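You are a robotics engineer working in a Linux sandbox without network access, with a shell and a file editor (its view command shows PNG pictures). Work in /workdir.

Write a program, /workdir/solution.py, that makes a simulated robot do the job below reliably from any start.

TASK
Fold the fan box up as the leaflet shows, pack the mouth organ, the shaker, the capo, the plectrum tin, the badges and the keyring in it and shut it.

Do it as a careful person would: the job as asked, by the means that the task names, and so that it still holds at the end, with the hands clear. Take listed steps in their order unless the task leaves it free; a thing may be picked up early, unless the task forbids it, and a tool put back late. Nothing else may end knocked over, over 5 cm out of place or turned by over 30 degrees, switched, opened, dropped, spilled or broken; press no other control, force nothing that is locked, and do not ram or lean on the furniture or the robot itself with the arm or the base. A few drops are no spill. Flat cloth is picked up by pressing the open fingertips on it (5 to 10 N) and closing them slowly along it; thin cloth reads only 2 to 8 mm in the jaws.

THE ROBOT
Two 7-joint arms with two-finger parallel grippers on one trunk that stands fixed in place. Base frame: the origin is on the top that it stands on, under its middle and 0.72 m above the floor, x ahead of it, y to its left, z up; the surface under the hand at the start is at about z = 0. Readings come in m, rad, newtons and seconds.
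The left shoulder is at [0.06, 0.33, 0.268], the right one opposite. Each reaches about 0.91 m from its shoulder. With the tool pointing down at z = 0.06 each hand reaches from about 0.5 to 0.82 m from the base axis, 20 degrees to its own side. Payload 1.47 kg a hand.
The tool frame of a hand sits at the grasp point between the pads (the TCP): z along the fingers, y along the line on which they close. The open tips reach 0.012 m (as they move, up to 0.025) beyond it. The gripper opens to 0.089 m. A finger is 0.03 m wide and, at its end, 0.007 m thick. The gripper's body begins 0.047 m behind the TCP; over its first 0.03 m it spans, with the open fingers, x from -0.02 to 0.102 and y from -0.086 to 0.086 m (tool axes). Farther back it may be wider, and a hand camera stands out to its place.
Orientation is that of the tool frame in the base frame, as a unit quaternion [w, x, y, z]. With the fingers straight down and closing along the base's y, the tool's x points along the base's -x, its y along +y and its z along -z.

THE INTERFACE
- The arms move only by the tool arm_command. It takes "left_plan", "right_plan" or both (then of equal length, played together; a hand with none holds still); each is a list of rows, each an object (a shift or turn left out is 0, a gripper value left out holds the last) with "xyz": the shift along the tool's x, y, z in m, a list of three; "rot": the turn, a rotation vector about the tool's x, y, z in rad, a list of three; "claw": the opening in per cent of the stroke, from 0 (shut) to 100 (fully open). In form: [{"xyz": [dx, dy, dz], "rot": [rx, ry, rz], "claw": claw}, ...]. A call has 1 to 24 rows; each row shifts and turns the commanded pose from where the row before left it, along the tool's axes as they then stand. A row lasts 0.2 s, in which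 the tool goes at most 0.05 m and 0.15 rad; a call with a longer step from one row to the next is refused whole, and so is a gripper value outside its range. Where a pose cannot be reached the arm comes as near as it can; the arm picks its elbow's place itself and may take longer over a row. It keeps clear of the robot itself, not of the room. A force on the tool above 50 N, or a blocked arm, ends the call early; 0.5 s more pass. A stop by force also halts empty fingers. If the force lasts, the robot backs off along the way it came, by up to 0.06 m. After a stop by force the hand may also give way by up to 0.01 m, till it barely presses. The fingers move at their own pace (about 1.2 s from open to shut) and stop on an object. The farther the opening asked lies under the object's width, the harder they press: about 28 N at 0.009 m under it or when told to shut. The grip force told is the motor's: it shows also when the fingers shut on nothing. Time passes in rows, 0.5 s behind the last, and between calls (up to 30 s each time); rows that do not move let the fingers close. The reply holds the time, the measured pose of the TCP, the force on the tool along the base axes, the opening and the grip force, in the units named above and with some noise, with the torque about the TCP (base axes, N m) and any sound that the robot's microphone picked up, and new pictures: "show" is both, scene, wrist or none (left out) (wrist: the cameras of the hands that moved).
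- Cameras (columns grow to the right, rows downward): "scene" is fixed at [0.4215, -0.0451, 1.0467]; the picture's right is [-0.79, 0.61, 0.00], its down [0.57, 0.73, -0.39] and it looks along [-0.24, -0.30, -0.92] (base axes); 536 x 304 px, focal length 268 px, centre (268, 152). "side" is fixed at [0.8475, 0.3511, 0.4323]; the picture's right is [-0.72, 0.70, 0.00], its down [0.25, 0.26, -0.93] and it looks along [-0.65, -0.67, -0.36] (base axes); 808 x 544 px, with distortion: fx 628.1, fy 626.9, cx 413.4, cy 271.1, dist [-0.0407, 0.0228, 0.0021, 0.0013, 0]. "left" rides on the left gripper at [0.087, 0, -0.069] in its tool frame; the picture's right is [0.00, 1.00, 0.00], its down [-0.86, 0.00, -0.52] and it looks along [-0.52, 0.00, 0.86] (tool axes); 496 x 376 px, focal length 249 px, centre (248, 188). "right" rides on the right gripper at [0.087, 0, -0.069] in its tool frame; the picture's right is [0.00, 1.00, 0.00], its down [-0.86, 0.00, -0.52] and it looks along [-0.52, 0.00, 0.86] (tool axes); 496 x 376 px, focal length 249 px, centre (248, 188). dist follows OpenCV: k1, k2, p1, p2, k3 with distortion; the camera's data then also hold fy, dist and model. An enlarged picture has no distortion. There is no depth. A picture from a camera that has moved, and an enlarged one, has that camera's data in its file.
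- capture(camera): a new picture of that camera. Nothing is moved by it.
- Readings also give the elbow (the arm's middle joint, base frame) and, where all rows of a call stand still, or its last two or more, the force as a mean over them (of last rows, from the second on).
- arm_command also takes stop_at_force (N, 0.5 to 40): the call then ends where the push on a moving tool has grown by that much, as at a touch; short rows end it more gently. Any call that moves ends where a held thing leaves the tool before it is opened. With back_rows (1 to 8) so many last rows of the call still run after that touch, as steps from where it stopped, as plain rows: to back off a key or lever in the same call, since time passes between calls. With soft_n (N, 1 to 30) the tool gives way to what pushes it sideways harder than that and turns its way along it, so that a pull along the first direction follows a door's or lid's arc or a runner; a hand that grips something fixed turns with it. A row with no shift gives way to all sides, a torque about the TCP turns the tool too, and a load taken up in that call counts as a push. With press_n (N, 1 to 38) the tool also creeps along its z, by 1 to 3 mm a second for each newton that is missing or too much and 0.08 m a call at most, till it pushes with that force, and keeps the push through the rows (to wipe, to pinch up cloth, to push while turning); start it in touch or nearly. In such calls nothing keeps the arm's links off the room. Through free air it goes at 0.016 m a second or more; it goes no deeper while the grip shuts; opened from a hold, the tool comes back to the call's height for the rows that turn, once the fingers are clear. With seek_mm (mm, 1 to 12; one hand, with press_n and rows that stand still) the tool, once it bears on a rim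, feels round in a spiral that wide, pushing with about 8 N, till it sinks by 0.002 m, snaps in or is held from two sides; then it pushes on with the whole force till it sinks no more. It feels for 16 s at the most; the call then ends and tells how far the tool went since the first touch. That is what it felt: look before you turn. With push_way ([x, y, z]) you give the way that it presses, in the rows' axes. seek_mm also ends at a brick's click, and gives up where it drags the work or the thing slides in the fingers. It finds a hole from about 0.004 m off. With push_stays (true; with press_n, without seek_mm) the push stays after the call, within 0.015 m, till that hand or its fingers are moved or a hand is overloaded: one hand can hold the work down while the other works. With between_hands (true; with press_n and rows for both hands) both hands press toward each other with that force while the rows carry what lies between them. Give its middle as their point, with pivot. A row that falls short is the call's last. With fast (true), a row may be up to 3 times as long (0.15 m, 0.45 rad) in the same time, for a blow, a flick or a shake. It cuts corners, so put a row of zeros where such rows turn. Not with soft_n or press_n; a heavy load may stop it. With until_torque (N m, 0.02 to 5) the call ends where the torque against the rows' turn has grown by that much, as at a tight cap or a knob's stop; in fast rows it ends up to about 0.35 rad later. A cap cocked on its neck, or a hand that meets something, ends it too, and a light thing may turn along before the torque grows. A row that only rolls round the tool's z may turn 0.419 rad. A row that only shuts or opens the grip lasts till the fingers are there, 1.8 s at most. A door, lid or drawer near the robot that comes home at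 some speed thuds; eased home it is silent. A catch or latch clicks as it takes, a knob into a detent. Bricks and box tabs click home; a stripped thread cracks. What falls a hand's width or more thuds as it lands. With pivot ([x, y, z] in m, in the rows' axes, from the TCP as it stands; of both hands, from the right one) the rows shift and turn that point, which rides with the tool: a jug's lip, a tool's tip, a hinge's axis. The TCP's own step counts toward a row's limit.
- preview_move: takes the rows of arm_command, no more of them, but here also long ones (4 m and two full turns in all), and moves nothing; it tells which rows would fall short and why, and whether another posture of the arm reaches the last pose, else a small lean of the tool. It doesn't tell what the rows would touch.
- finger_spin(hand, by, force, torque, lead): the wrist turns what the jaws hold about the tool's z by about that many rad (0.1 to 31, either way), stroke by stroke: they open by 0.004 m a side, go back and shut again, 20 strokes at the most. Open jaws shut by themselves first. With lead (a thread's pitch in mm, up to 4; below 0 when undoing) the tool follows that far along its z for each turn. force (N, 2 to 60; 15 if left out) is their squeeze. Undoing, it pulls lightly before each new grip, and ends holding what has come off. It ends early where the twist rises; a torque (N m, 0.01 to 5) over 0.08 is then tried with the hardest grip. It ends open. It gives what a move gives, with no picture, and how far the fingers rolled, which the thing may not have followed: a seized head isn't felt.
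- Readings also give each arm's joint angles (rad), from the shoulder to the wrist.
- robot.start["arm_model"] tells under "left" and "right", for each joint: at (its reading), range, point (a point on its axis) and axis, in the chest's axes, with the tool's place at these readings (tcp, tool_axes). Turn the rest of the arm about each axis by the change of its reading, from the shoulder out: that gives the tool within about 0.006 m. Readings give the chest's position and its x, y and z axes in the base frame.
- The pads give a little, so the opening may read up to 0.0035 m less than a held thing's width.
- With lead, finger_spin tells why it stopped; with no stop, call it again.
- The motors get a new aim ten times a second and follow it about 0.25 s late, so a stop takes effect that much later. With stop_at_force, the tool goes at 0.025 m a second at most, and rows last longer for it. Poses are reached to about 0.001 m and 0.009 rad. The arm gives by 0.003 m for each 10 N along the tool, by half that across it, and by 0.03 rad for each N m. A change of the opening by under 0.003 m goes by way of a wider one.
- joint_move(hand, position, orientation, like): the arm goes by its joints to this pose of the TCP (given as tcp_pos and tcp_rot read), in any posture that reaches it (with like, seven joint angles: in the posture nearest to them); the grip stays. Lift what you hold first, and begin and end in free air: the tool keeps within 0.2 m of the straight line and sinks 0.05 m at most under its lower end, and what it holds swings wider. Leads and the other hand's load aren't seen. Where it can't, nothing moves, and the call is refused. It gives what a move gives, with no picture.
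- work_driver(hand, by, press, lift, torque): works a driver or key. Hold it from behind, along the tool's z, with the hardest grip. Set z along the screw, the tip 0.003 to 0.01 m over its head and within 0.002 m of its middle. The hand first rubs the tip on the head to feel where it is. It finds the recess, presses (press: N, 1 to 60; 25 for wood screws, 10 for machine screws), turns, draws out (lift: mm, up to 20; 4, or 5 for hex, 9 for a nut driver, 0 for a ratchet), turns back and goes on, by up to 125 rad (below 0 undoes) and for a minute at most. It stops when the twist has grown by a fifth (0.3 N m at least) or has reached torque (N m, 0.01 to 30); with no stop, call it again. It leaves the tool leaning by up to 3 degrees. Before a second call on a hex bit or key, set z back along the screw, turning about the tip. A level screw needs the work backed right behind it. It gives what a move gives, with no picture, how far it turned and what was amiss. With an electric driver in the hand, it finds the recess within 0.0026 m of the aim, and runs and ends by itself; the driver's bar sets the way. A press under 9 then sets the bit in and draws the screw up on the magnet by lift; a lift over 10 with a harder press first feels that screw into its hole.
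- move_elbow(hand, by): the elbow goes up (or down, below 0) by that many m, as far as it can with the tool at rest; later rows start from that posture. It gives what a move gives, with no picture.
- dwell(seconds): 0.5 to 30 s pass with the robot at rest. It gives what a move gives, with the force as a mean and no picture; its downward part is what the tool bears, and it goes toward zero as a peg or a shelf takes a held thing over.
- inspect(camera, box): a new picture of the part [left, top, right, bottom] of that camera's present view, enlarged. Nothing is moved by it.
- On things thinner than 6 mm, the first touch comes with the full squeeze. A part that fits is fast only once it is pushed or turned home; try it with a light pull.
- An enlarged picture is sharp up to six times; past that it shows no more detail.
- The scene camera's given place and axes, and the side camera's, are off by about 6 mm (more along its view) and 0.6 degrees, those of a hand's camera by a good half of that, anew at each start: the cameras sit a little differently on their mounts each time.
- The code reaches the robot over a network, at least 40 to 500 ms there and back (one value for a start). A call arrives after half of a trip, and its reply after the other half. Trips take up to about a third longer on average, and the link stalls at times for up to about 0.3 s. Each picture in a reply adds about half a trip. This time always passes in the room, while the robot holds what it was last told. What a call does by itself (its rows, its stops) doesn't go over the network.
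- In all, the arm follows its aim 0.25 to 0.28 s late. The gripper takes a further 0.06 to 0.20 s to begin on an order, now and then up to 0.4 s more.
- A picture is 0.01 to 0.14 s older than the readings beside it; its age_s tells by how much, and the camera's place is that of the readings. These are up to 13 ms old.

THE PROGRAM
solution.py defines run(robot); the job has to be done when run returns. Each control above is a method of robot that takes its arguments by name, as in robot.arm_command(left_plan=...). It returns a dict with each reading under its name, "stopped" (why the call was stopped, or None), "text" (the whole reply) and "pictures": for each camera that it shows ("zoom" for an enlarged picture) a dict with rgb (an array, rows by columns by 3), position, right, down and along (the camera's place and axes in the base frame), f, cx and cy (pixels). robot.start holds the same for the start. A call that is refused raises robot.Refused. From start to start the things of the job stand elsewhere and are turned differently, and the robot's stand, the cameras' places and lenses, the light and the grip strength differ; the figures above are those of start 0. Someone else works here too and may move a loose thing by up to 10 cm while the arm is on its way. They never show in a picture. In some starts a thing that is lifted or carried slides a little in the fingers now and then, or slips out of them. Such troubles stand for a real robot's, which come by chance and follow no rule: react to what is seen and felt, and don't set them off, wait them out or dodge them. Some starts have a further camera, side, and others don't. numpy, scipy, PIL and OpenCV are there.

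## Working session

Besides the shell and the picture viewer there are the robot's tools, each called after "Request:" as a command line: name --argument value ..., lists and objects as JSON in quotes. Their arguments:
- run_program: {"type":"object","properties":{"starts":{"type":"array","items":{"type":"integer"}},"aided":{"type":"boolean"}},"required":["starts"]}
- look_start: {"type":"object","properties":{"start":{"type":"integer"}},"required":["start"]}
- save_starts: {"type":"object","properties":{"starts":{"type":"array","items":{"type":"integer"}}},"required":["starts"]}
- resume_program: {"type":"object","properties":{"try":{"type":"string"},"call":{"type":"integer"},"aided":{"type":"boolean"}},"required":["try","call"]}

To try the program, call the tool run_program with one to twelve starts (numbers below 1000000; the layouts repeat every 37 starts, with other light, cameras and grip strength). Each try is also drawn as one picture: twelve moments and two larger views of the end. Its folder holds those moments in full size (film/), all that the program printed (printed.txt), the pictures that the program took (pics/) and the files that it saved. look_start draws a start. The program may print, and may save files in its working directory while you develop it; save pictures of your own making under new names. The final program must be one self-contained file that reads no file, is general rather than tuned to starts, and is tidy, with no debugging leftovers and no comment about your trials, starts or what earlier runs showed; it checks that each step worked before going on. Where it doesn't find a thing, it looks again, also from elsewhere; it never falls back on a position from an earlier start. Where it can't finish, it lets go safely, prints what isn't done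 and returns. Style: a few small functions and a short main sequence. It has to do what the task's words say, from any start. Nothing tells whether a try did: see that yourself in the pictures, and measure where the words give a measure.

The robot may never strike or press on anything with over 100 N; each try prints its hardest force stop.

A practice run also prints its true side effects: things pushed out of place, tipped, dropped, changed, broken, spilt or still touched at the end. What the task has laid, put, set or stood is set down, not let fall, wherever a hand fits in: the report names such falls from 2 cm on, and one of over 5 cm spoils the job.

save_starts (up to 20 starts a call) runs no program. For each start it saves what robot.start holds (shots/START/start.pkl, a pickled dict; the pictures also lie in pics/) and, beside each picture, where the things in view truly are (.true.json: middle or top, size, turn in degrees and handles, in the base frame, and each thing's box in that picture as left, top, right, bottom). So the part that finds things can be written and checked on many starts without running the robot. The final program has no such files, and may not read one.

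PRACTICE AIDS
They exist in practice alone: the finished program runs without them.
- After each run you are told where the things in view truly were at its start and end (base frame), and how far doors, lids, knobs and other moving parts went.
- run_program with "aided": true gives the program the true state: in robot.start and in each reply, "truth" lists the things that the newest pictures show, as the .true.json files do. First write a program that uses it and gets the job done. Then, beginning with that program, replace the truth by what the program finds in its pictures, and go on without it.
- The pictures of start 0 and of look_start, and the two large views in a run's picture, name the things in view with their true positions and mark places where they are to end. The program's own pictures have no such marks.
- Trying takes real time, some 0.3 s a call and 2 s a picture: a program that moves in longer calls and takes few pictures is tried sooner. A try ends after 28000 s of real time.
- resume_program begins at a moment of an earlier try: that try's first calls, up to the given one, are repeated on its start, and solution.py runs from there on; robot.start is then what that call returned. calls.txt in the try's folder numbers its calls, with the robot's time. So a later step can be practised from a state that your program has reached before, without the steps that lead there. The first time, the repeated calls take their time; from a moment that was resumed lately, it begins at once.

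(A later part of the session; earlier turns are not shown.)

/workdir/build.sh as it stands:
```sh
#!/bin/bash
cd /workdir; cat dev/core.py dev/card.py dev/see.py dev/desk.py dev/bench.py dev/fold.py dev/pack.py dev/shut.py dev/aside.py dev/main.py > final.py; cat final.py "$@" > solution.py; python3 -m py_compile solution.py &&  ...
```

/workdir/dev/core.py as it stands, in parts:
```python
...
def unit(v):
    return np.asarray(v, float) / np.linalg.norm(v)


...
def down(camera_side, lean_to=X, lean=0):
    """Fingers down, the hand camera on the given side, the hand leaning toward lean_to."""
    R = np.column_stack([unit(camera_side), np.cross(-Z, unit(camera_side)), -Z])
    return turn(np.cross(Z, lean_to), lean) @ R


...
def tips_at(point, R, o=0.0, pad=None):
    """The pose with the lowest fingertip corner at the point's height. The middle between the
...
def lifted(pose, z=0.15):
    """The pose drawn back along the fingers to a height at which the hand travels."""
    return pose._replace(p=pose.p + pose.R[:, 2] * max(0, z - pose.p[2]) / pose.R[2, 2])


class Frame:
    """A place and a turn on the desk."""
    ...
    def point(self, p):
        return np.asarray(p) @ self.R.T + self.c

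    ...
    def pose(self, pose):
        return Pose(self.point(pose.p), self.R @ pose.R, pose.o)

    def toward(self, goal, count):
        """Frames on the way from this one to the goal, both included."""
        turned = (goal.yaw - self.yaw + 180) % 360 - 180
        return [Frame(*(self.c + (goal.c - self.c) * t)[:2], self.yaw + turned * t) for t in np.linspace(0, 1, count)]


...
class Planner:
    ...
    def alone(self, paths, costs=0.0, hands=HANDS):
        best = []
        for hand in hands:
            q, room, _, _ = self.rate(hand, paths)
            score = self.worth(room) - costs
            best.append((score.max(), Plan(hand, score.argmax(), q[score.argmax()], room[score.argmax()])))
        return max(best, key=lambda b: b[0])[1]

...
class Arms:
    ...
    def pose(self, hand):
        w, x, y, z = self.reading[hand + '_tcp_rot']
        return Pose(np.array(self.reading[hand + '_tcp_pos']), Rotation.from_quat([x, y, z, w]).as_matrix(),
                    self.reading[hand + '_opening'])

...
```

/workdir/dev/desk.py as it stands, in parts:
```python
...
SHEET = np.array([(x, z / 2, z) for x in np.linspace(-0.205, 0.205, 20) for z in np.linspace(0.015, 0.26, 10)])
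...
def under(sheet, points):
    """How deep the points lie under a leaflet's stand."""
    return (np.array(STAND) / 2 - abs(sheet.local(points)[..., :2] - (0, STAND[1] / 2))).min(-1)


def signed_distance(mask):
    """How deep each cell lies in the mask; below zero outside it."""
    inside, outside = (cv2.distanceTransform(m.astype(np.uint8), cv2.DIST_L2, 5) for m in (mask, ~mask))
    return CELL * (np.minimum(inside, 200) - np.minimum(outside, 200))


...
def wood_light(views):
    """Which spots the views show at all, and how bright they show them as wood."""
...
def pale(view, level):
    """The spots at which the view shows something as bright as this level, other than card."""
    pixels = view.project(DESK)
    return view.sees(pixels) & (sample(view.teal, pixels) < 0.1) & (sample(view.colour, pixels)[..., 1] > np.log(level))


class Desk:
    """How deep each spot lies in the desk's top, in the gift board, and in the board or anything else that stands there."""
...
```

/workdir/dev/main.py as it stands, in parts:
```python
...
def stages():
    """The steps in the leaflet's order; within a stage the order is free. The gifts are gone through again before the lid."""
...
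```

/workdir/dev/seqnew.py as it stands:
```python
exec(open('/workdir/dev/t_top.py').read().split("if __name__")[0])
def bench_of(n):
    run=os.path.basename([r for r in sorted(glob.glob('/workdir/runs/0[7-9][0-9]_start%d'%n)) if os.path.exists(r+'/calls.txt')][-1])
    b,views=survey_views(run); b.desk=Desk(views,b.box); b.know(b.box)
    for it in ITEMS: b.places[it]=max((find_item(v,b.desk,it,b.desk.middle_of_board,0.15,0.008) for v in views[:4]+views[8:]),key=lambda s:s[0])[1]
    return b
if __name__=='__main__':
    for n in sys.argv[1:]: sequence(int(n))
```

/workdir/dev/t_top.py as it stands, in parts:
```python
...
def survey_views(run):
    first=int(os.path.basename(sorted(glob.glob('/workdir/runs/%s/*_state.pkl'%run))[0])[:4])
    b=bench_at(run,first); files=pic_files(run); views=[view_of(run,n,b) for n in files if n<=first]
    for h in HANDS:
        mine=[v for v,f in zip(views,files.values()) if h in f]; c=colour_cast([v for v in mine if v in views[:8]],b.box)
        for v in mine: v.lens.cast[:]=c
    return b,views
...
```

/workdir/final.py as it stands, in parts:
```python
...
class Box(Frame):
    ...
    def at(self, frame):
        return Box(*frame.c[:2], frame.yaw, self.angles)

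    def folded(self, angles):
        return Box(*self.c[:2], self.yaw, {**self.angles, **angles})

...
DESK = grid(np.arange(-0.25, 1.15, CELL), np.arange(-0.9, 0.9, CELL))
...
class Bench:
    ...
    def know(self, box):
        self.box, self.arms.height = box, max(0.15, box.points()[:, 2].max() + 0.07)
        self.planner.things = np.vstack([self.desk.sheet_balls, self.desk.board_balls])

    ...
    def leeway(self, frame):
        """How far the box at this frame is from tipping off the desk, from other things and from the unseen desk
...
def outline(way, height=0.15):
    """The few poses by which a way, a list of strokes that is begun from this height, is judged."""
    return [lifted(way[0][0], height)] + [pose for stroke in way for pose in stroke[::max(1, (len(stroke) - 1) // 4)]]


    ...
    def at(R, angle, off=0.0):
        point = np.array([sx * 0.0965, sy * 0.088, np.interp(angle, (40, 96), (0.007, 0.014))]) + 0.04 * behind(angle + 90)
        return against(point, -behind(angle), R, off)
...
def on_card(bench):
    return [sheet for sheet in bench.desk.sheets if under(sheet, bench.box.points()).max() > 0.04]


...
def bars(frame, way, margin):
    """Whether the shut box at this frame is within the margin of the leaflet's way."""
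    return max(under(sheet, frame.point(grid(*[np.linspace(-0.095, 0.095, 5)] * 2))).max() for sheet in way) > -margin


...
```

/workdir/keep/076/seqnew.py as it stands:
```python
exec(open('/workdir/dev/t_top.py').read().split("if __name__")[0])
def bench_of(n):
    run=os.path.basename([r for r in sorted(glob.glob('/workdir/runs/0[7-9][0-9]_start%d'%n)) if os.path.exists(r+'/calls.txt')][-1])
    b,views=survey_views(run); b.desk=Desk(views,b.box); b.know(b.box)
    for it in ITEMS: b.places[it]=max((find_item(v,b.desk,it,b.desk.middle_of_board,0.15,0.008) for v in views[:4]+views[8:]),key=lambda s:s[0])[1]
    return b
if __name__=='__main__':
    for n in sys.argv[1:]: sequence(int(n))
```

```bash
cd /workdir; cat dev/bench.py
```

```text
# ---------------------------------------------------------------- looking and making room

LENS = np.array([0.087, 0, -0.069])
ROOM, LEAST_ROOM = 0.015, 0.003
Step = namedtuple('Step', 'name panel plan act done choices', defaults=((),))


class Job:
    """Ways for the working hand, each a list of strokes, poses for the holding hand, and what speaks against each pair."""

    def __init__(self, ways, holds=(), costs=0.0):
        self.ways, self.holds, self.costs = ways, holds, costs + np.zeros((len(ways), max(len(holds), 1)))


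def view_poses(target, eye, o=None):
    """Poses of a hand whose camera looks from eye, clear of the fingers, at the target."""
    ray = unit(target - eye)
    aim = Rotation.from_rotvec(np.cross(ray, Z)).as_matrix()
    turns = [aim @ down(side, -side, 22) for side in (turn(Z, heading) @ X for heading in range(0, 360, 30))]
    return [Pose(eye - R @ LENS, R, o) for R in turns]


def near_spots(x):
    return [(x, y) for y in (0.33, 0.05, -0.33, -0.05)]


def far_spots(top):
    """Where the desk runs on: to the robot's sides, or else ahead of it."""
    return [(0.28, y) for y in (0.58, -0.58) if Desk.depth(top, (0.28, y, 0)) > -0.03] or [(0.65, 0.15), (0.65, -0.15)]


def alone(poses):
    return [[pose._replace(o=OPEN)] for pose in poses]


class Bench:
    """The robot at the desk, with what it knows of the desk, the box and the gifts."""

    def __init__(self, robot):
        self.arms, self.box, self.desk, self.places, self.borrowed = Arms(robot), Box(0, 0, 0), None, {}, None
        self.planner, self.pressed, self.laid, self.let_go, self.tried = self.arms.planner, set(), set(), {}, []
        self.lenses = {hand: Lens(np.zeros(6), np.zeros(2)) for hand in HANDS}

    def picture(self, hand):
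        robot = [MAST] + [part for h in HANDS for part in (self.arms.balls(h), self.planner.arms[h].column(0.07))]
        return View(self.arms.call('capture', camera=hand)['pictures'][hand], self.lenses[hand], np.vstack(robot))

    def view_from_above(self, target, height, hands=HANDS):
        poses = [pose for d in (0, 0.06, -0.1) for pose in view_poses(target, target + [d, 0, height], OPEN)]
        plan = self.planner.alone(alone(poses), np.repeat([0, 0.005, 0.02], 12), hands)
        self.arms.travel(plan.hand, poses[plan.index], plan.q)
        return self.picture(plan.hand)

    def overview(self, spots):
        views = []
        for hand, side in zip(HANDS, (1, -1)):
            views += [self.view_from_above(np.array([x, y, 0]), 0.5, [hand]) for x, y in spots if y * side > 0]
            self.arms.park(hand)
        return views

    def views_of_box(self, avoid=()):
        """One picture from either hand, with the box lengthwise in it, and turned away from the views to avoid."""
        middle = self.box.points().mean(0) * [1, 1, 0]
        above = np.array([max(middle[0], 0.2), middle[1], self.arms.height + 0.18])
        sides = [[pose for d in (0, 0.08) for pose in view_poses(middle, above + [d, y, 0])] for y in (0.14, -0.14)]
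        costs = [np.array([0.01 * abs(pose.R[:, 1] @ self.box.R[:, 0]) + 0.02 * tilt(pose) for pose in poses]) for poses in sides]
        for view, poses, cost in zip(avoid, sides, costs):
            cost += [0.01 * pose.R[:, 1] @ view.picture['right'] for pose in poses]
        plans = self.planner.together(*map(alone, sides), np.add.outer(*costs))
        for hand in HANDS:
            self.arms.rise(hand)
        for plan, poses in zip(plans, sides):
            self.arms.travel(plan.hand, poses[plan.index], plan.q)
        return [self.picture(plan.hand) for plan in plans]

    def survey(self):
        """Finds the flat box, learns from it how the cameras sit and tint, and maps the desk."""
        for hand in HANDS:
            self.arms.shift(hand, (0.38 - self.arms.aim[hand].p[2]) * Z, step=0.04)
        for hand in HANDS:
            self.arms.park(hand)
        views = []
        for x in (0.28, 0.4, 0.2):
            views += self.overview(near_spots(x))
            self.box = find_box(views, self.box)
            if agreement(views, self.box, 6) > 0.6:
                break
        else:
            raise Trouble('the flat box is not to be seen')
        self.arms.height = 0.2
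        near = self.views_of_box()
        views += near + self.views_of_box(near)
        self.box = fit(views, self.box, mounts=[lens.mount for lens in self.lenses.values()], reaches=(12, 8, 4, 2, 2))
        for lens in self.lenses.values():
            lens.cast[:] = colour_cast([view for view in views if view.lens is lens], self.box)
        self.map_desk(views)

    def map_desk(self, views):
        self.desk = Desk(views + self.overview(far_spots(desk_top(wood_light(views)[1]))), self.box)
        self.know(self.box)

    def know(self, box):
        self.box, self.arms.height = box, max(0.15, box.points()[:, 2].max() + 0.07)
        self.planner.things = np.vstack([self.desk.sheet_balls, self.desk.board_balls])

    def look(self, choices=()):
        """Finds the box again: first where it ought to be, then anywhere in view, then all over the desk."""
        self.places.clear()
        views = self.views_of_box()
        box = find_folds(views, self.box, choices)
        for wide in (False, True):
            if agreement(views, box) < 0.6:
                views = views + self.overview(near_spots(0.3)) if wide else views
                box = max(box, find_folds(views, find_box(views, self.box), choices), key=partial(support, views))
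        if agreement(views, box) < 0.45:
            raise Trouble('the box is not to be seen')
        self.know(box)

    def check(self, hand, reach):
        """Makes sure that the box is still where it was."""
        if agreement([self.picture(hand)], self.box, reach) < 0.35:
            raise Trouble('the box has been moved')

    def approach(self, plan, pose, other_holds=False):
        """Brings the hand down to the pose, with a look at the box before and after."""
        self.arms.over(plan, pose, other_holds)
        self.check(plan.hand, 5)
        self.arms.lower(plan.hand, pose)
        self.check(plan.hand, 10)

    def plan(self, job, frame):
        """The working and the holding hand's plans for a job, were the box at this frame."""
        paths = [[frame.pose(pose) for pose in outline(way)] for way in job.ways]
        costs = np.array([0.03 * tilt(path[1]) + self.at_brink(path[2]) for path in paths])
        if not job.holds:
            return self.planner.alone(paths, costs + job.costs[:, 0]), None
        holds = [frame.pose(pose) for pose in job.holds]
        loose = self.desk.depth(self.desk.top, [pose.p for pose in holds]) < 0.025
        awry = np.array([0.03 * tilt(pose) + 0.025 * abs(pose.R[2, 1]) for pose in holds])
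        return self.planner.together(paths, [[lifted(pose), pose] for pose in holds], job.costs + np.add.outer(costs, loose + awry))

    def doubt(self, grip):
        """What speaks against a grip that has been tried before."""
        return 0.01 * sum(np.linalg.norm(grip.p - before.p) < 0.007 and grip.R[:, 0] @ before.R[:, 0] > 0.99 for before in self.tried)

    def at_brink(self, pose):
        """Whether a fingertip that is set on the desk might catch on its edge."""
        return bool(lower_tip(pose)[2] < 0.012 and -0.02 < self.desk.depth(self.desk.top, lower_tip(pose)) < 0.025)

    def leeway(self, frame):
        """How far the box at this frame is from tipping off the desk, from other things and from the unseen desk
        behind the robot, and how far its upright card is from the robot's feet; flat card passes under them."""
        points = frame.point(self.box.local(self.box.placed(EDGES, EDGE_PANEL)))
        corners = self.desk.depth(self.desk.top, frame.point(PANELS['floor'].corners))
        middles = self.desk.depth(self.desk.top, [frame.c, points.mean(0)])
        feet = cdist(points[points[:, 2] > 0.006, :2], [(0, 0)] + [arm.foot[:2] for arm in self.planner.arms.values()])
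        return np.array([min(corners.min() + 0.04, middles.min() - 0.045), -self.desk.depth(self.desk.taken, points).max() - 0.012,
                         points[:, 0].min() + (0.03 if self.desk.across[0] else 0.18), (feet - (0.045, 0.065, 0.065)).min(initial=1)])

    def way_to(self, goal):
        """A free way for the box to the goal, if there is one: straight, or else by lying lengthwise before the robot."""
        least, middle = np.minimum(self.leeway(self.box) - 0.003, 0), Frame(0.24, 0, 180 * round(self.box.yaw / 180))
        for way in [self.box.toward(goal, 33)] + [self.box.toward(middle, 21) + middle.toward(goal, 21)[1:]] * bool(walls(self.box)):
            if all((self.leeway(frame) >= least).all() for frame in way[1:-1]):
                return way[::4]

    def station(self, steps, patience, spacing, enough=0.02):
        """The room at the place that leaves the arms most for all these steps, and the box's way there."""
        frames = [Frame(x, y, self.box.yaw + turned) for x in np.arange(0.18, 0.47, 0.02) for y in np.arange(-0.28, 0.29, 0.04)
                  for turned in (range(-150, 151, 10) if walls(self.box) else [0])]
        focus = np.mean([PANELS[step.panel].hinge for step in steps], 0) * 0.7
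        frames.sort(key=lambda f: np.linalg.norm((f.point(focus) - 0.35 * X) * (1, 0.5, 0)) + 0.3 * apart(f, self.box))
        tried = []
        for frame in frames:
            if any(apart(frame, way[-1]) < min(spacing - room, 0.045) for room, way in tried) or self.leeway(frame).min() < 0:
                continue
            room, way = 1.0, self.way_to(frame)
            if way:
                for plan in [step.plan for step in steps] + [lambda bench, _: plan_slide(bench, way)]:
                    room = min(room, plan(self, frame)[0].room) if room > 0 else room
                tried.append((room, way))
                if room > enough or len(tried) > patience:
                    break
        return max(tried, key=lambda t: t[0], default=(0, None))

    def make_room(self, steps, room):
        """Slides the box to where there is more room for the first step, if it can be also for the next ones; tells whether it did."""
        more = max(room + 0.004, LEAST_ROOM)
        searches = [(3, ROOM, 15, 0.045), (1, max(more, 0.008), 60, 0.045), (1, more, 200, 0.028), (1, more, 2000, 0.02, 0.004)]
        for count, needed, *search in searches[:2 + (room < 0.008) + (room < LEAST_ROOM)]:
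            better, way = self.station(steps[:count], *search)
            if better > needed:
                slide(self, way)
                return True
        if room < LEAST_ROOM:
            raise Trouble('there is no place at which the arms have room for the %s' % steps[0].name)
        return False


def apart(frame, other):
    return np.linalg.norm(frame.c - other.c) + 0.003 * abs(frame.yaw - other.yaw)


def outline(way, height=0.15):
    """The few poses by which a way, a list of strokes that is begun from this height, is judged."""
    return [lifted(way[0][0], height)] + [pose for stroke in way for pose in stroke[::max(1, (len(stroke) - 1) // 4)]]


def walls(box):
    """The walls that stand upright enough to be taken hold of."""
    return [name for name in ('right side', 'left side', 'front wall') if box[name] > (82 if name == 'front wall' else 70)]


def wall_grips(names):
    return [Pose(PANELS[name].hinge - 0.003 * (name == 'front wall') * out + 0.052 * Z, turn(out, slant) @ down(camera * np.cross(Z, out)), 0.05)
            for name in names for out in [PANELS[name].out] for camera in (1, -1) for slant in (0, -20, 20)]


def slide_grips(box):
    """The box is moved by a wall or, while it has none, by fingertips pressed on the blank near its middle."""
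    return wall_grips(walls(box)) or holds([(x, y) for x in (0, -0.06, 0.06) for y in (0.06, 0.0)], box.local(box.c + X), np.ones((1, 3)))


def plan_slide(bench, way):
    grips, height = slide_grips(bench.box), bench.arms.height
    paths = [[frame.pose(grip) for frame in way] for grip in grips]
    costs = [0.03 * tilt(grip) + 0.1 * np.linalg.norm(grip.p - 0.06 * Y) * (grip.o == 0) + bench.doubt(path[0]) for grip, path in zip(grips, paths)]
    plan = bench.planner.alone([outline([path, [lifted(path[-1], height)]], height) for path in paths], np.array(costs))
    return plan, paths[plan.index]


def slide(bench, way):
    arms, (plan, path) = bench.arms, plan_slide(bench, way)
    arms.park(other_hand(plan.hand))
    bench.tried.append(path[0])
    bench.approach(plan, lifted(path[0], 0.04))
    if walls(bench.box):
        with arms.pinching(plan.hand, path[0].o):
            arms.go(plan.hand, [pose._replace(o=0) for pose in path[1:]])
    else:
        arms.press(plan.hand, path[0], -10 * Z)
        arms.shift(plan.hand, way[-1].c - way[0].c, step=0.008)
    bench.box = bench.box.at(way[-1])
```

```bash
cd /workdir; cat dev/desk.py; grep -n "class Frame" -A45 dev/core.py dev/card.py; grep -n "def apart" -A6 dev/*.py
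```

```text
# ---------------------------------------------------------------- seeing the desk and the things on it

WOOD, GREY, GLARE = np.array([0.27, -0.43]), np.array([0.06, -0.08]), np.log(248)
Item = namedtuple('Item', 'name size corner chroma slot')
ITEMS = [Item('mouth organ', (0.104, 0.03, 0.022), 0.001, (1.05, -0.25), (-0.057, 0.028, 90)),
         Item('shaker', (0.07, 0.034, 0.02), 0.005, (0.37, -0.48), (-0.002, -0.037, 90)),
         Item('capo', (0.074, 0.032, 0.017), 0.001, (0.16, -0.17), (-0.007, 0.043, 90)),
         Item('plectrum tin', (0.06, 0.035, 0.016), 0.005, (0.28, -1.15), (0.052, -0.04, 90)),
         Item('badges', (0.048, 0.048, 0.018), 0.024, (0.67, -0.85), (0.05, 0.036, 0)),
         Item('keyring', (0.046, 0.038, 0.019), 0.001, (0.14, -0.19), (-0.055, -0.052, 90))]
BOARD, STAND = (0.25, 0.21, 0.008), (0.42, 0.19)
SHEET = np.array([(x, z / 2, z) for x in np.linspace(-0.205, 0.205, 20) for z in np.linspace(0.015, 0.26, 10)])


def chroma(colour):
    return colour[..., ::2] - colour[..., 1:2]


def colour_cast(views, box):
    """How the wood round the flat blank looks to a camera, where it does not glare, against how it looks in plain light."""
    ring = box.placed(EDGES + 0.02 * NORMALS, EDGE_PANEL)[None]
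    colours = np.vstack([sample(view.colour, pixels)[view.sees(pixels)] for view in views for pixels in [view.project(ring)]])
    casts = chroma(colours[colours.max(1) < GLARE]) - WOOD
    return np.median(np.vstack([casts[np.linalg.norm(casts, axis=1) < 0.18], np.zeros((9, 2))]), 0)


def edge_turns(image):
    """For each pixel, the way its edge runs, as cosine and sine of twice the angle; weak edges count less."""
    dx, dy = (np.atleast_3d(cv2.Sobel(image, cv2.CV_32F, *order)) / 8 for order in ((1, 0), (0, 1)))
    return np.stack([(dx * dx - dy * dy).sum(2), (2 * dx * dy).sum(2)], 2) / ((dx * dx + dy * dy).sum(2, keepdims=True) + 0.005)


def rectangle(size, corner, yaw, steps):
    """How deep the points of a square grid lie in a rectangle with round corners."""
    beyond = abs(grid(steps, steps) @ turn(Z, yaw))[..., :2] - np.array(size[:2]) / 2 + corner
    return corner - np.linalg.norm(beyond.clip(0), axis=2) - beyond.max(2).clip(None, 0)


def mean_under(image, stencil):
    weight = np.linalg.norm(np.atleast_3d(stencil), axis=2).sum()
    return cv2.matchTemplate(image.astype(np.float32), (stencil / weight).astype(np.float32), cv2.TM_CCORR)


def best_match(scores, points):
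    """The highest of the scores, which are given for each turn, and the frame at which it is reached."""
    yaw = max(scores, key=lambda yaw: scores[yaw].max())
    i, j = np.add(np.unravel_index(scores[yaw].argmax(), scores[yaw].shape), (len(points) - len(scores[yaw])) // 2)
    return scores[yaw].max(), Frame(*points[i, j, :2], yaw)


def find_item(view, desk, item, near, reach, bottom, cell=0.0015):
    """How well, and where within reach of the point near, the item's outline and colour fit the view best."""
    k = int(np.hypot(*item.size[:2]) / 2 / cell) + 3
    inner, outer = (np.arange(-n, n + 1) * cell for n in (k, k + int(reach / cell)))
    points = grid(near[0] + outer, near[1] + outer, bottom + item.size[2])
    pixels = view.project(points)
    colour, tint = sample(view.colour, pixels), item.chroma - GREY
    clear = view.sees(pixels) & (desk.depth(np.maximum(desk.top, desk.board), points) > -0.01)
    seen = chroma(cv2.blur(colour, (2, 2))) - view.lens.cast - GREY
    off = seen - np.clip(seen @ tint / (tint @ tint), 0.6, 1.4)[..., None] * tint
    edges, alike = edge_turns(colour) * clear[..., None], np.exp(-np.sum(off ** 2, 2) / (0.022 + 0.03 * tint @ tint)) * clear
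    scores = {}
    for yaw in range(0, 180 if item.size[0] > item.size[1] else 1, 3):
        depth = rectangle(item.size, item.corner, yaw, inner) / cell
        rim = edge_turns(depth.astype(np.float32)) * np.exp(-2.2 * depth ** 2)[..., None]
        scores[yaw] = mean_under(edges, rim) * (0.25 + 0.75 * mean_under(alike, abs(depth - 3) < 1.7))
    return best_match(scores, points)


def find_board(wood, other):
    """A patch of the board's size with wood all round it."""
    depths = {yaw: rectangle(BOARD, 0, yaw, np.arange(-36, 37) * CELL) for yaw in range(0, 180, 3)}
    score, board = best_match({yaw: mean_under(other, depth > 0) * mean_under(wood, abs(depth + 0.012) < 0.008)
                               for yaw, depth in depths.items()}, DESK)
    if score < 0.4:
        raise Trouble('the board with the gifts is not to be seen')
    return board


def find_sheets(paper, bare, box):
    """The leaflets that stand before the robot and lean back from the box: the middle of the foot of each, with y to its back."""
    steps, scores = np.arange(-48, 49) * CELL, {}
    middles = DESK[48:-48, 48:-48]
    for yaw in range(0, 360, 2):
        x, y, _ = np.moveaxis(grid(steps, steps) @ turn(Z, yaw), 2, 0)
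        foot, near = (abs(x) < STAND[0] / 2) & (abs(y - 0.02) < 0.02), (abs(x) < 0.235) & (abs(y) < 0.025)
        scores[yaw] = mean_under(paper, foot) * mean_under(bare, near & ~foot) * ((middles - box.c) @ turn(Z, yaw) @ Y > 0)
    while (found := best_match(scores, DESK))[0] > 0.45:
        yield found[1]
        scores = {yaw: score * (np.linalg.norm(middles - found[1].point(0.1 * Y), axis=2) > 0.36) for yaw, score in scores.items()}


def under(sheet, points):
    """How deep the points lie under a leaflet's stand."""
    return (np.array(STAND) / 2 - abs(sheet.local(points)[..., :2] - (0, STAND[1] / 2))).min(-1)


def signed_distance(mask):
    """How deep each cell lies in the mask; below zero outside it."""
    inside, outside = (cv2.distanceTransform(m.astype(np.uint8), cv2.DIST_L2, 5) for m in (mask, ~mask))
    return CELL * (np.minimum(inside, 200) - np.minimum(outside, 200))


def patches(mask, narrowest, area):
    """The outlines, in cells, of the mask's larger parts."""
    solid = cv2.morphologyEx(mask.astype(np.uint8), cv2.MORPH_OPEN, np.ones([round(narrowest / CELL)] * 2, np.uint8))
    return [c for c in cv2.findContours(solid, cv2.RETR_EXTERNAL, cv2.CHAIN_APPROX_NONE)[0] if cv2.contourArea(c) * CELL ** 2 > area]


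def filled(outlines):
    return cv2.drawContours(np.zeros(DESK.shape[:2], np.uint8), outlines, -1, 1, cv2.FILLED) > 0


def wood_light(views):
    """Which spots the views show at all, and how bright they show them as wood."""
    seen, light = np.zeros(DESK.shape[:2], bool), np.zeros(DESK.shape[:2])
    for view in views:
        pixels = view.project(DESK)
        colour, near = sample(cv2.blur(view.colour, (3, 3)), pixels), view.sees(pixels) & (DESK[..., 0] < view.camera()[0][0] + 0.48)
        wood = np.linalg.norm(chroma(colour) - view.lens.cast - WOOD, axis=2) < 0.15
        seen, light = seen | near, np.maximum(light, near * wood * np.exp(colour[..., 1]))
    return seen, light


def well_lit(light):
    return light > 0.45 * np.percentile(light[light > 0], 75)


def desk_top(light):
    """How deep each spot lies in the outline of the wood; the well-lit wood tells how far that reaches."""
    lit = filled(patches(well_lit(light), 0.025, 0.03))
    rows, columns = (np.flatnonzero(lit.sum(axis) * CELL > 0.08) for axis in (1, 0))
    within = np.zeros_like(lit)
    within[rows[0]:rows[-1] + 1, columns[0]:columns[-1] + 1] = True
    return signed_distance(filled([cv2.convexHull(np.vstack(patches(within & (light > 0), 0.015, 0.002)))]))


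def pale(view, level):
    """The spots at which the view shows something as bright as this level, other than card."""
    pixels = view.project(DESK)
    return view.sees(pixels) & (sample(view.teal, pixels) < 0.1) & (sample(view.colour, pixels)[..., 1] > np.log(level))


class Desk:
    """How deep each spot lies in the desk's top, in the gift board, and in the board or anything else that stands there."""

    def __init__(self, views, box):
        seen, light = wood_light(views)
        other = seen & (light == 0) & (cdist(DESK.reshape(-1, 3), box.points()[::2]).min(1).reshape(seen.shape) > 0.02)
        board = find_board(light > 0, other)
        self.top, self.middle_of_board = desk_top(light), board.c
        self.board = signed_distance((abs(board.local(DESK)) < np.array(BOARD) / 2).all(2))
        self.across = (X, Y)[np.ptp(DESK[self.top > 0], axis=0)[:2].argmin()]
        paper = np.any([pale(view, 0.6 * np.median(light[light > 0])) for view in views], 0) & (light == 0) & (self.board < -0.01)
        self.sheets = list(find_sheets(paper & (self.top > 0), ~paper & ~other & seen & (self.top > 0), box))
        things = filled(patches(other & (self.top > 0.015) & (self.board < -0.03), 0.02, 0.008))
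        self.taken = signed_distance(np.any([self.board > 0, things] + [under(sheet, DESK) > 0 for sheet in self.sheets], 0))
        self.sheet_balls = np.array([[*p, 0.017] for sheet in self.sheets for p in sheet.point(SHEET)]).reshape(-1, 4)
        self.board_balls = np.array([[*p, 0.033] for p in DESK[::7, ::7][self.board[::7, ::7] > 0.01]])

    @staticmethod
    def depth(field, points):
        """How deep the points lie in the top, the board or what is taken."""
        cells = np.round((np.asarray(points) - DESK[0, 0])[..., :2] / CELL).astype(int).clip(0, np.array(field.shape) - 1)
        return field[cells[..., 0], cells[..., 1]]
dev/core.py:88:class Frame:
dev/core.py-89-    """A place and a turn on the desk."""
dev/core.py-90-
dev/core.py-91-    def __init__(self, x, y, yaw):
dev/core.py-92-        self.c, self.yaw, self.R = np.array([x, y, 0.0]), yaw, turn(Z, yaw)
dev/core.py-93-
dev/core.py-94-    def point(self, p):
dev/core.py-95-        return np.asarray(p) @ self.R.T + self.c
dev/core.py-96-
dev/core.py-97-    def local(self, p):
dev/core.py-98-        return (np.asarray(p) - self.c) @ self.R
dev/core.py-99-
dev/core.py-100-    def pose(self, pose):
dev/core.py-101-        return Pose(self.point(pose.p), self.R @ pose.R, pose.o)
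dev/core.py-102-
dev/core.py-103-    def toward(self, goal, count):
dev/core.py-104-        """Frames on the way from this one to the goal, both included."""
dev/core.py-105-        turned = (goal.yaw - self.yaw + 180) % 360 - 180
dev/core.py-106-        return [Frame(*(self.c + (goal.c - self.c) * t)[:2], self.yaw + turned * t) for t in np.linspace(0, 1, count)]
dev/core.py-107-
dev/core.py-108-
dev/core.py-109-# ---------------------------------------------------------------- arm model
dev/core.py-110-
dev/core.py-111-class ArmModel:
dev/core.py-112-    """Kinematics of one arm and balls that enclose it, for many postures at once."""
dev/core.py-113-
dev/core.py-114-    def __init__(self, start, hand):
dev/core.py-115-        model, chest = start['arm_model'][hand], np.array(start['chest position'])
dev/core.py-116-        self.q0, (self.low, self.high) = np.array(model['at']), np.array(model['range']).T
dev/core.py-117-        self.points, self.axes = np.array(model['point']) + chest, np.array([unit(a) for a in model['axis']])
dev/core.py-118-        self.tcp, self.R0 = np.array(model['tcp']) + chest, np.array(model['tool_axes']).T
dev/core.py-119-        self.cross = np.array([np.cross(a, np.eye(3)).T for a in self.axes])
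dev/core.py-120-        self.foot = self.points[0] * [1, 1, 0]
dev/core.py-121-
dev/core.py-122-    def forward(self, q):
dev/core.py-123-        R, t = np.tile(np.eye(3), (len(q), 1, 1)), np.zeros((len(q), 3))
dev/core.py-124-        points, axes = [], []
dev/core.py-125-        for point, axis, K, a in zip(self.points, self.axes, self.cross, (q - self.q0).T[:, :, None, None]):
dev/core.py-126-            points.append(R @ point + t)
dev/core.py-127-            axes.append(R @ axis)
dev/core.py-128-            R = R @ (np.eye(3) + np.sin(a) * K + (1 - np.cos(a)) * (K @ K))
dev/core.py-129-            t = points[-1] - R @ point
dev/core.py-130-        return R @ self.tcp + t, R @ self.R0, np.stack(points, 1), np.stack(axes, 1)
dev/core.py-131-
dev/core.py-132-    def natural(self, p, R):
dev/core.py-133-        """Elbow-up postures near the given poses, from which to solve."""
dev/bench.py:202:def apart(frame, other):
dev/bench.py-203-    return np.linalg.norm(frame.c - other.c) + 0.003 * abs(frame.yaw - other.yaw)
dev/bench.py-204-
dev/bench.py-205-
dev/bench.py-206-def outline(way, height=0.15):
dev/bench.py-207-    """The few poses by which a way, a list of strokes that is begun from this height, is judged."""
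dev/bench.py-208-    return [lifted(way[0][0], height)] + [pose for stroke in way for pose in stroke[::max(1, (len(stroke) - 1) // 4)]]
```

```bash
cd /workdir; ./build.sh dev/trace.py; cat > /tmp/t13.py <<'EOF'
exec(open('/workdir/dev/seqnew.py').read().split("if __name__=='__main__'")[0])
t=time.time()
b=bench_of(66); sheet=on_card(b)[0]; print(sheet, time.time()-t)
aside=Frame(0.5,-0.09,294); d=b.desk
d.taken=signed_distance((under(aside,DESK)>0)|(d.board>0)); d.sheet_balls=np.array([[*p,0.017] for p in aside.point(SHEET)])
F={}
for v in AFTER.values(): F.update(v)
print('board',d.middle_of_board)
way=aside.toward(sheet,6)
for f in (Frame(.3,.2,185),Frame(.3,.0,165)):
    b.know(b.box.folded(F).at(f)); box=b.box
    print(f, bars(box,way,0.003), b.leeway(box))
    steps=np.arange(-25,26,2)/100
    for x in steps:
        print(''.join('#' if bars(g,way,0.015) else ('.' if b.leeway(g).min()>=0 else str(b.leeway(g).argmin())) for y in steps for g in [Frame(*box.point((x,y,0))[:2],box.yaw)]))
    for leg in (0.1*X,-0.1*X,0.1*Y,-0.1*Y):
        t=time.time()
        paths = [[box.pose(tips_at(point + 0.012 * Z, down(side * leg, -leg, 5), 0.08)) for point in (-0.128 * unit(leg), leg - 0.108 * unit(leg))] for side in (1, -1)]
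        plan = b.planner.alone([outline([path, [lifted(path[-1])]]) for path in paths]); print(leg,plan.hand,plan.room,time.time()-t)
EOF
OMP_NUM_THREADS=1 timeout 100 python3 -u /tmp/t13.py; grep -n "^def down" -A10 dev/core.py; grep -n "^def tips_at" -A6 dev/*.py
```

```text
1867 final.py
(0.320, 0.175, 254) 15.03384280204773
board [0.53  0.505 0.   ]
(0.300, 0.200, 185) True [0.243 0.009 0.226 0.079]
##########################
##########################
##########################
##########################
##########################
##########################
##########################
##########################
##########################
##########################
##########################
##########################
##########################
##########################
.#########################
....######################
3333333###################
333333333#################
333333333333##############
3333333333333.############
3333333333333....#########
3333333333333...........#.
0000333333333..33333333333
0000003333333..33333333333
00000023333332233333333333
00000222333322223333333333
[0.1 0.  0. ] left 0.0010682283695043204 0.01668524742126465
[-0.1 -0.  -0. ] right -0.016284329616109046 0.01066899299621582
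[0.  0.1 0. ] left -0.01234720117374044 0.010375738143920898
[-0.  -0.1 -0. ] left 0.03827518045189973 0.010882139205932617
(0.300, 0.000, 165) True [0.28  0.004 0.213 0.149]
##########################
##########################
##########################
##########################
##########################
##########################
#########################.
##########################
#########################.
########################..
########################..
########################..
######################....
######################...3
######################..33
######################..33
####################....33
####################....33
####################....33
####################....33
............3........3..33
3333333...3333333333333223
33333333..3333333333333222
33333333..3333333333332222
33333333..3333322222222222
33333333222332222222222222
[0.1 0.  0. ] left -0.006598196358755026 0.010585784912109375
[-0.1 -0.  -0. ] left 0.027480370529112685 0.010342121124267578
[0.  0.1 0. ] left 0.014959031499028753 0.011103391647338867
[-0.  -0.1 -0. ] left 0.07992244376855823 0.011230945587158203
51:def down(camera_side, lean_to=X, lean=0):
52-    """Fingers down, the hand camera on the given side, the hand leaning toward lean_to."""
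53-    R = np.column_stack([unit(camera_side), np.cross(-Z, unit(camera_side)), -Z])
54-    return turn(np.cross(Z, lean_to), lean) @ R
55-
56-
57-def tip(o):
58-    """How far the fingertips reach beyond the TCP at opening o."""
59-    return np.sqrt(0.055 ** 2 - (o / 2 - 0.009) ** 2) - 0.02974
60-
61-
dev/core.py:62:def tips_at(point, R, o=0.0, pad=None):
dev/core.py-63-    """The pose with the lowest fingertip corner at the point's height. The middle between the
dev/core.py-64-    tips lies over the point or, with pad, the gripping edge of the finger on that side."""
dev/core.py-65-    side = 0 if pad is None else np.sign(R[:, 1] @ pad)
dev/core.py-66-    p = point - R @ [0, side * o / 2, tip(o)]
dev/core.py-67-    p[2] = point[2] - (R[2, 2] * tip(o) - abs(R[2, 0]) * 0.014 - abs(R[2, 1]) * (o / 2 + 0.006))
dev/core.py-68-    return Pose(p, R, o)
```

```bash
cd /workdir; cat dev/seqnew.py | head -60; cat > /tmp/t14.py <<'EOF'
exec(open('/workdir/dev/seqnew.py').read().split("if __name__=='__main__'")[0])
t=time.time()
b=bench_of(66); sheet=on_card(b)[0]; print(sheet, time.time()-t)
aside=Frame(0.5,-0.09,294); d=b.desk
d.taken=signed_distance((under(aside,DESK)>0)|(d.board>0)); d.sheet_balls=np.array([[*p,0.017] for p in aside.point(SHEET)])
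F={}
for k,v in AFTER.items():
    if k!='lid': F.update(v)
print(F)
way=aside.toward(sheet,6)
lid=stages()[-2][0]
b.know(b.box.folded(F).at(Frame(.3,.1,185)))
n=0
for x in np.arange(0.18,0.47,0.04):
  for y in np.arange(-0.28,0.29,0.04):
    out=[]
    for yaw in range(0,360,20):
        f=Frame(x,y,yaw)
        if bars(f,way,0.015) or b.leeway(f).min()<0: continue
        r=lid.plan(b,f)[0].room
        out.append((yaw,round(r*1000)))
    if out: print(round(x,2),round(y,2),[o for o in out if o[1]>0],len(out),round(time.time()-t))
EOF
OMP_NUM_THREADS=1 timeout 100 python3 -u /tmp/t14.py
```

```text
exec(open('/workdir/dev/t_top.py').read().split("if __name__")[0])
def bench_of(n):
    run=os.path.basename([r for r in sorted(glob.glob('/workdir/runs/0[7-9][0-9]_start%d'%n)) if os.path.exists(r+'/calls.txt')][-1])
    b,views=survey_views(run); b.desk=Desk(views,b.box); b.know(b.box)
    for it in ITEMS: b.places[it]=max((find_item(v,b.desk,it,b.desk.middle_of_board,0.15,0.008) for v in views[:4]+views[8:]),key=lambda s:s[0])[1]
    return b
if __name__=='__main__':
    for n in sys.argv[1:]: sequence(int(n))
(0.320, 0.175, 254) 15.395597696304321
{'right side': 93, 'right front ear': 85, 'right back ear': 85, 'left side': 93, 'left front ear': 85, 'left back ear': 85, 'front wall': 90, 'rim': 85, 'inner wall': 94, 'right wing': 101, 'left wing': 101, 'flap': 44, 'back wall': 35, 'lid': 12}
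0.18 -0.2 [] 5 16
0.18 -0.16 [] 9 16
0.18 -0.12 [] 6 16
0.18 -0.08 [] 2 17
0.18 0.12 [] 1 17
0.18 0.16 [] 1 17
0.18 0.2 [] 1 17
0.22 -0.28 [(0, 8), (180, 5)] 6 17
0.22 -0.24 [] 7 17
0.22 -0.2 [(0, 14), (220, 2)] 10 18
0.22 -0.16 [] 4 18
0.22 0.28 [] 2 18
0.26 -0.28 [(0, 14), (160, 19), (180, 8), (200, 16), (340, 1)] 13 19
0.26 -0.24 [(0, 14), (180, 8), (200, 16), (340, 5)] 13 19
0.26 -0.2 [(220, 4)] 5 19
0.3 -0.28 [(0, 16), (20, 15), (160, 15), (180, 15), (200, 21)] 10 20
0.3 -0.24 [(20, 16), (160, 19), (200, 16)] 7 20
0.34 -0.28 [(0, 10), (20, 22), (160, 7), (180, 9)] 10 21
```

```bash
cd /workdir; cat > /tmp/t15.py <<'EOF'
exec(open('/workdir/dev/seqnew.py').read().split("if __name__=='__main__'")[0])
ims=[]
for run in ('079_start103','075_start66'):
    b,views=survey_views(run); d=Desk(views,b.box)
    seen,light=wood_light(views)
    paper = np.any([pale(view, 0.6 * np.median(light[light > 0])) for view in views], 0) & (light == 0) & (d.board < -0.01)
    im=np.zeros(seen.shape+(3,),np.uint8); im[seen]=(60,60,60); im[light>0]=(40,90,160); im[paper]=(255,255,255); im[abs(d.top)<0.006]=(0,255,0)
    for s in d.sheets: im[abs(under(s,DESK))<0.003]=(0,0,255)
    print(run,d.sheets)
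    ims.append(cv2.resize(im[::-1,::-1],None,fx=2.5,fy=2.5,interpolation=cv2.INTER_NEAREST))
cv2.imwrite('/tmp/paper.png',np.vstack(ims))
EOF
OMP_NUM_THREADS=1 timeout 100 python3 -u /tmp/t15.py
```

```text
079_start103 [(0.320, 0.175, 254)]
075_start66 [(0.320, 0.165, 254)]
```

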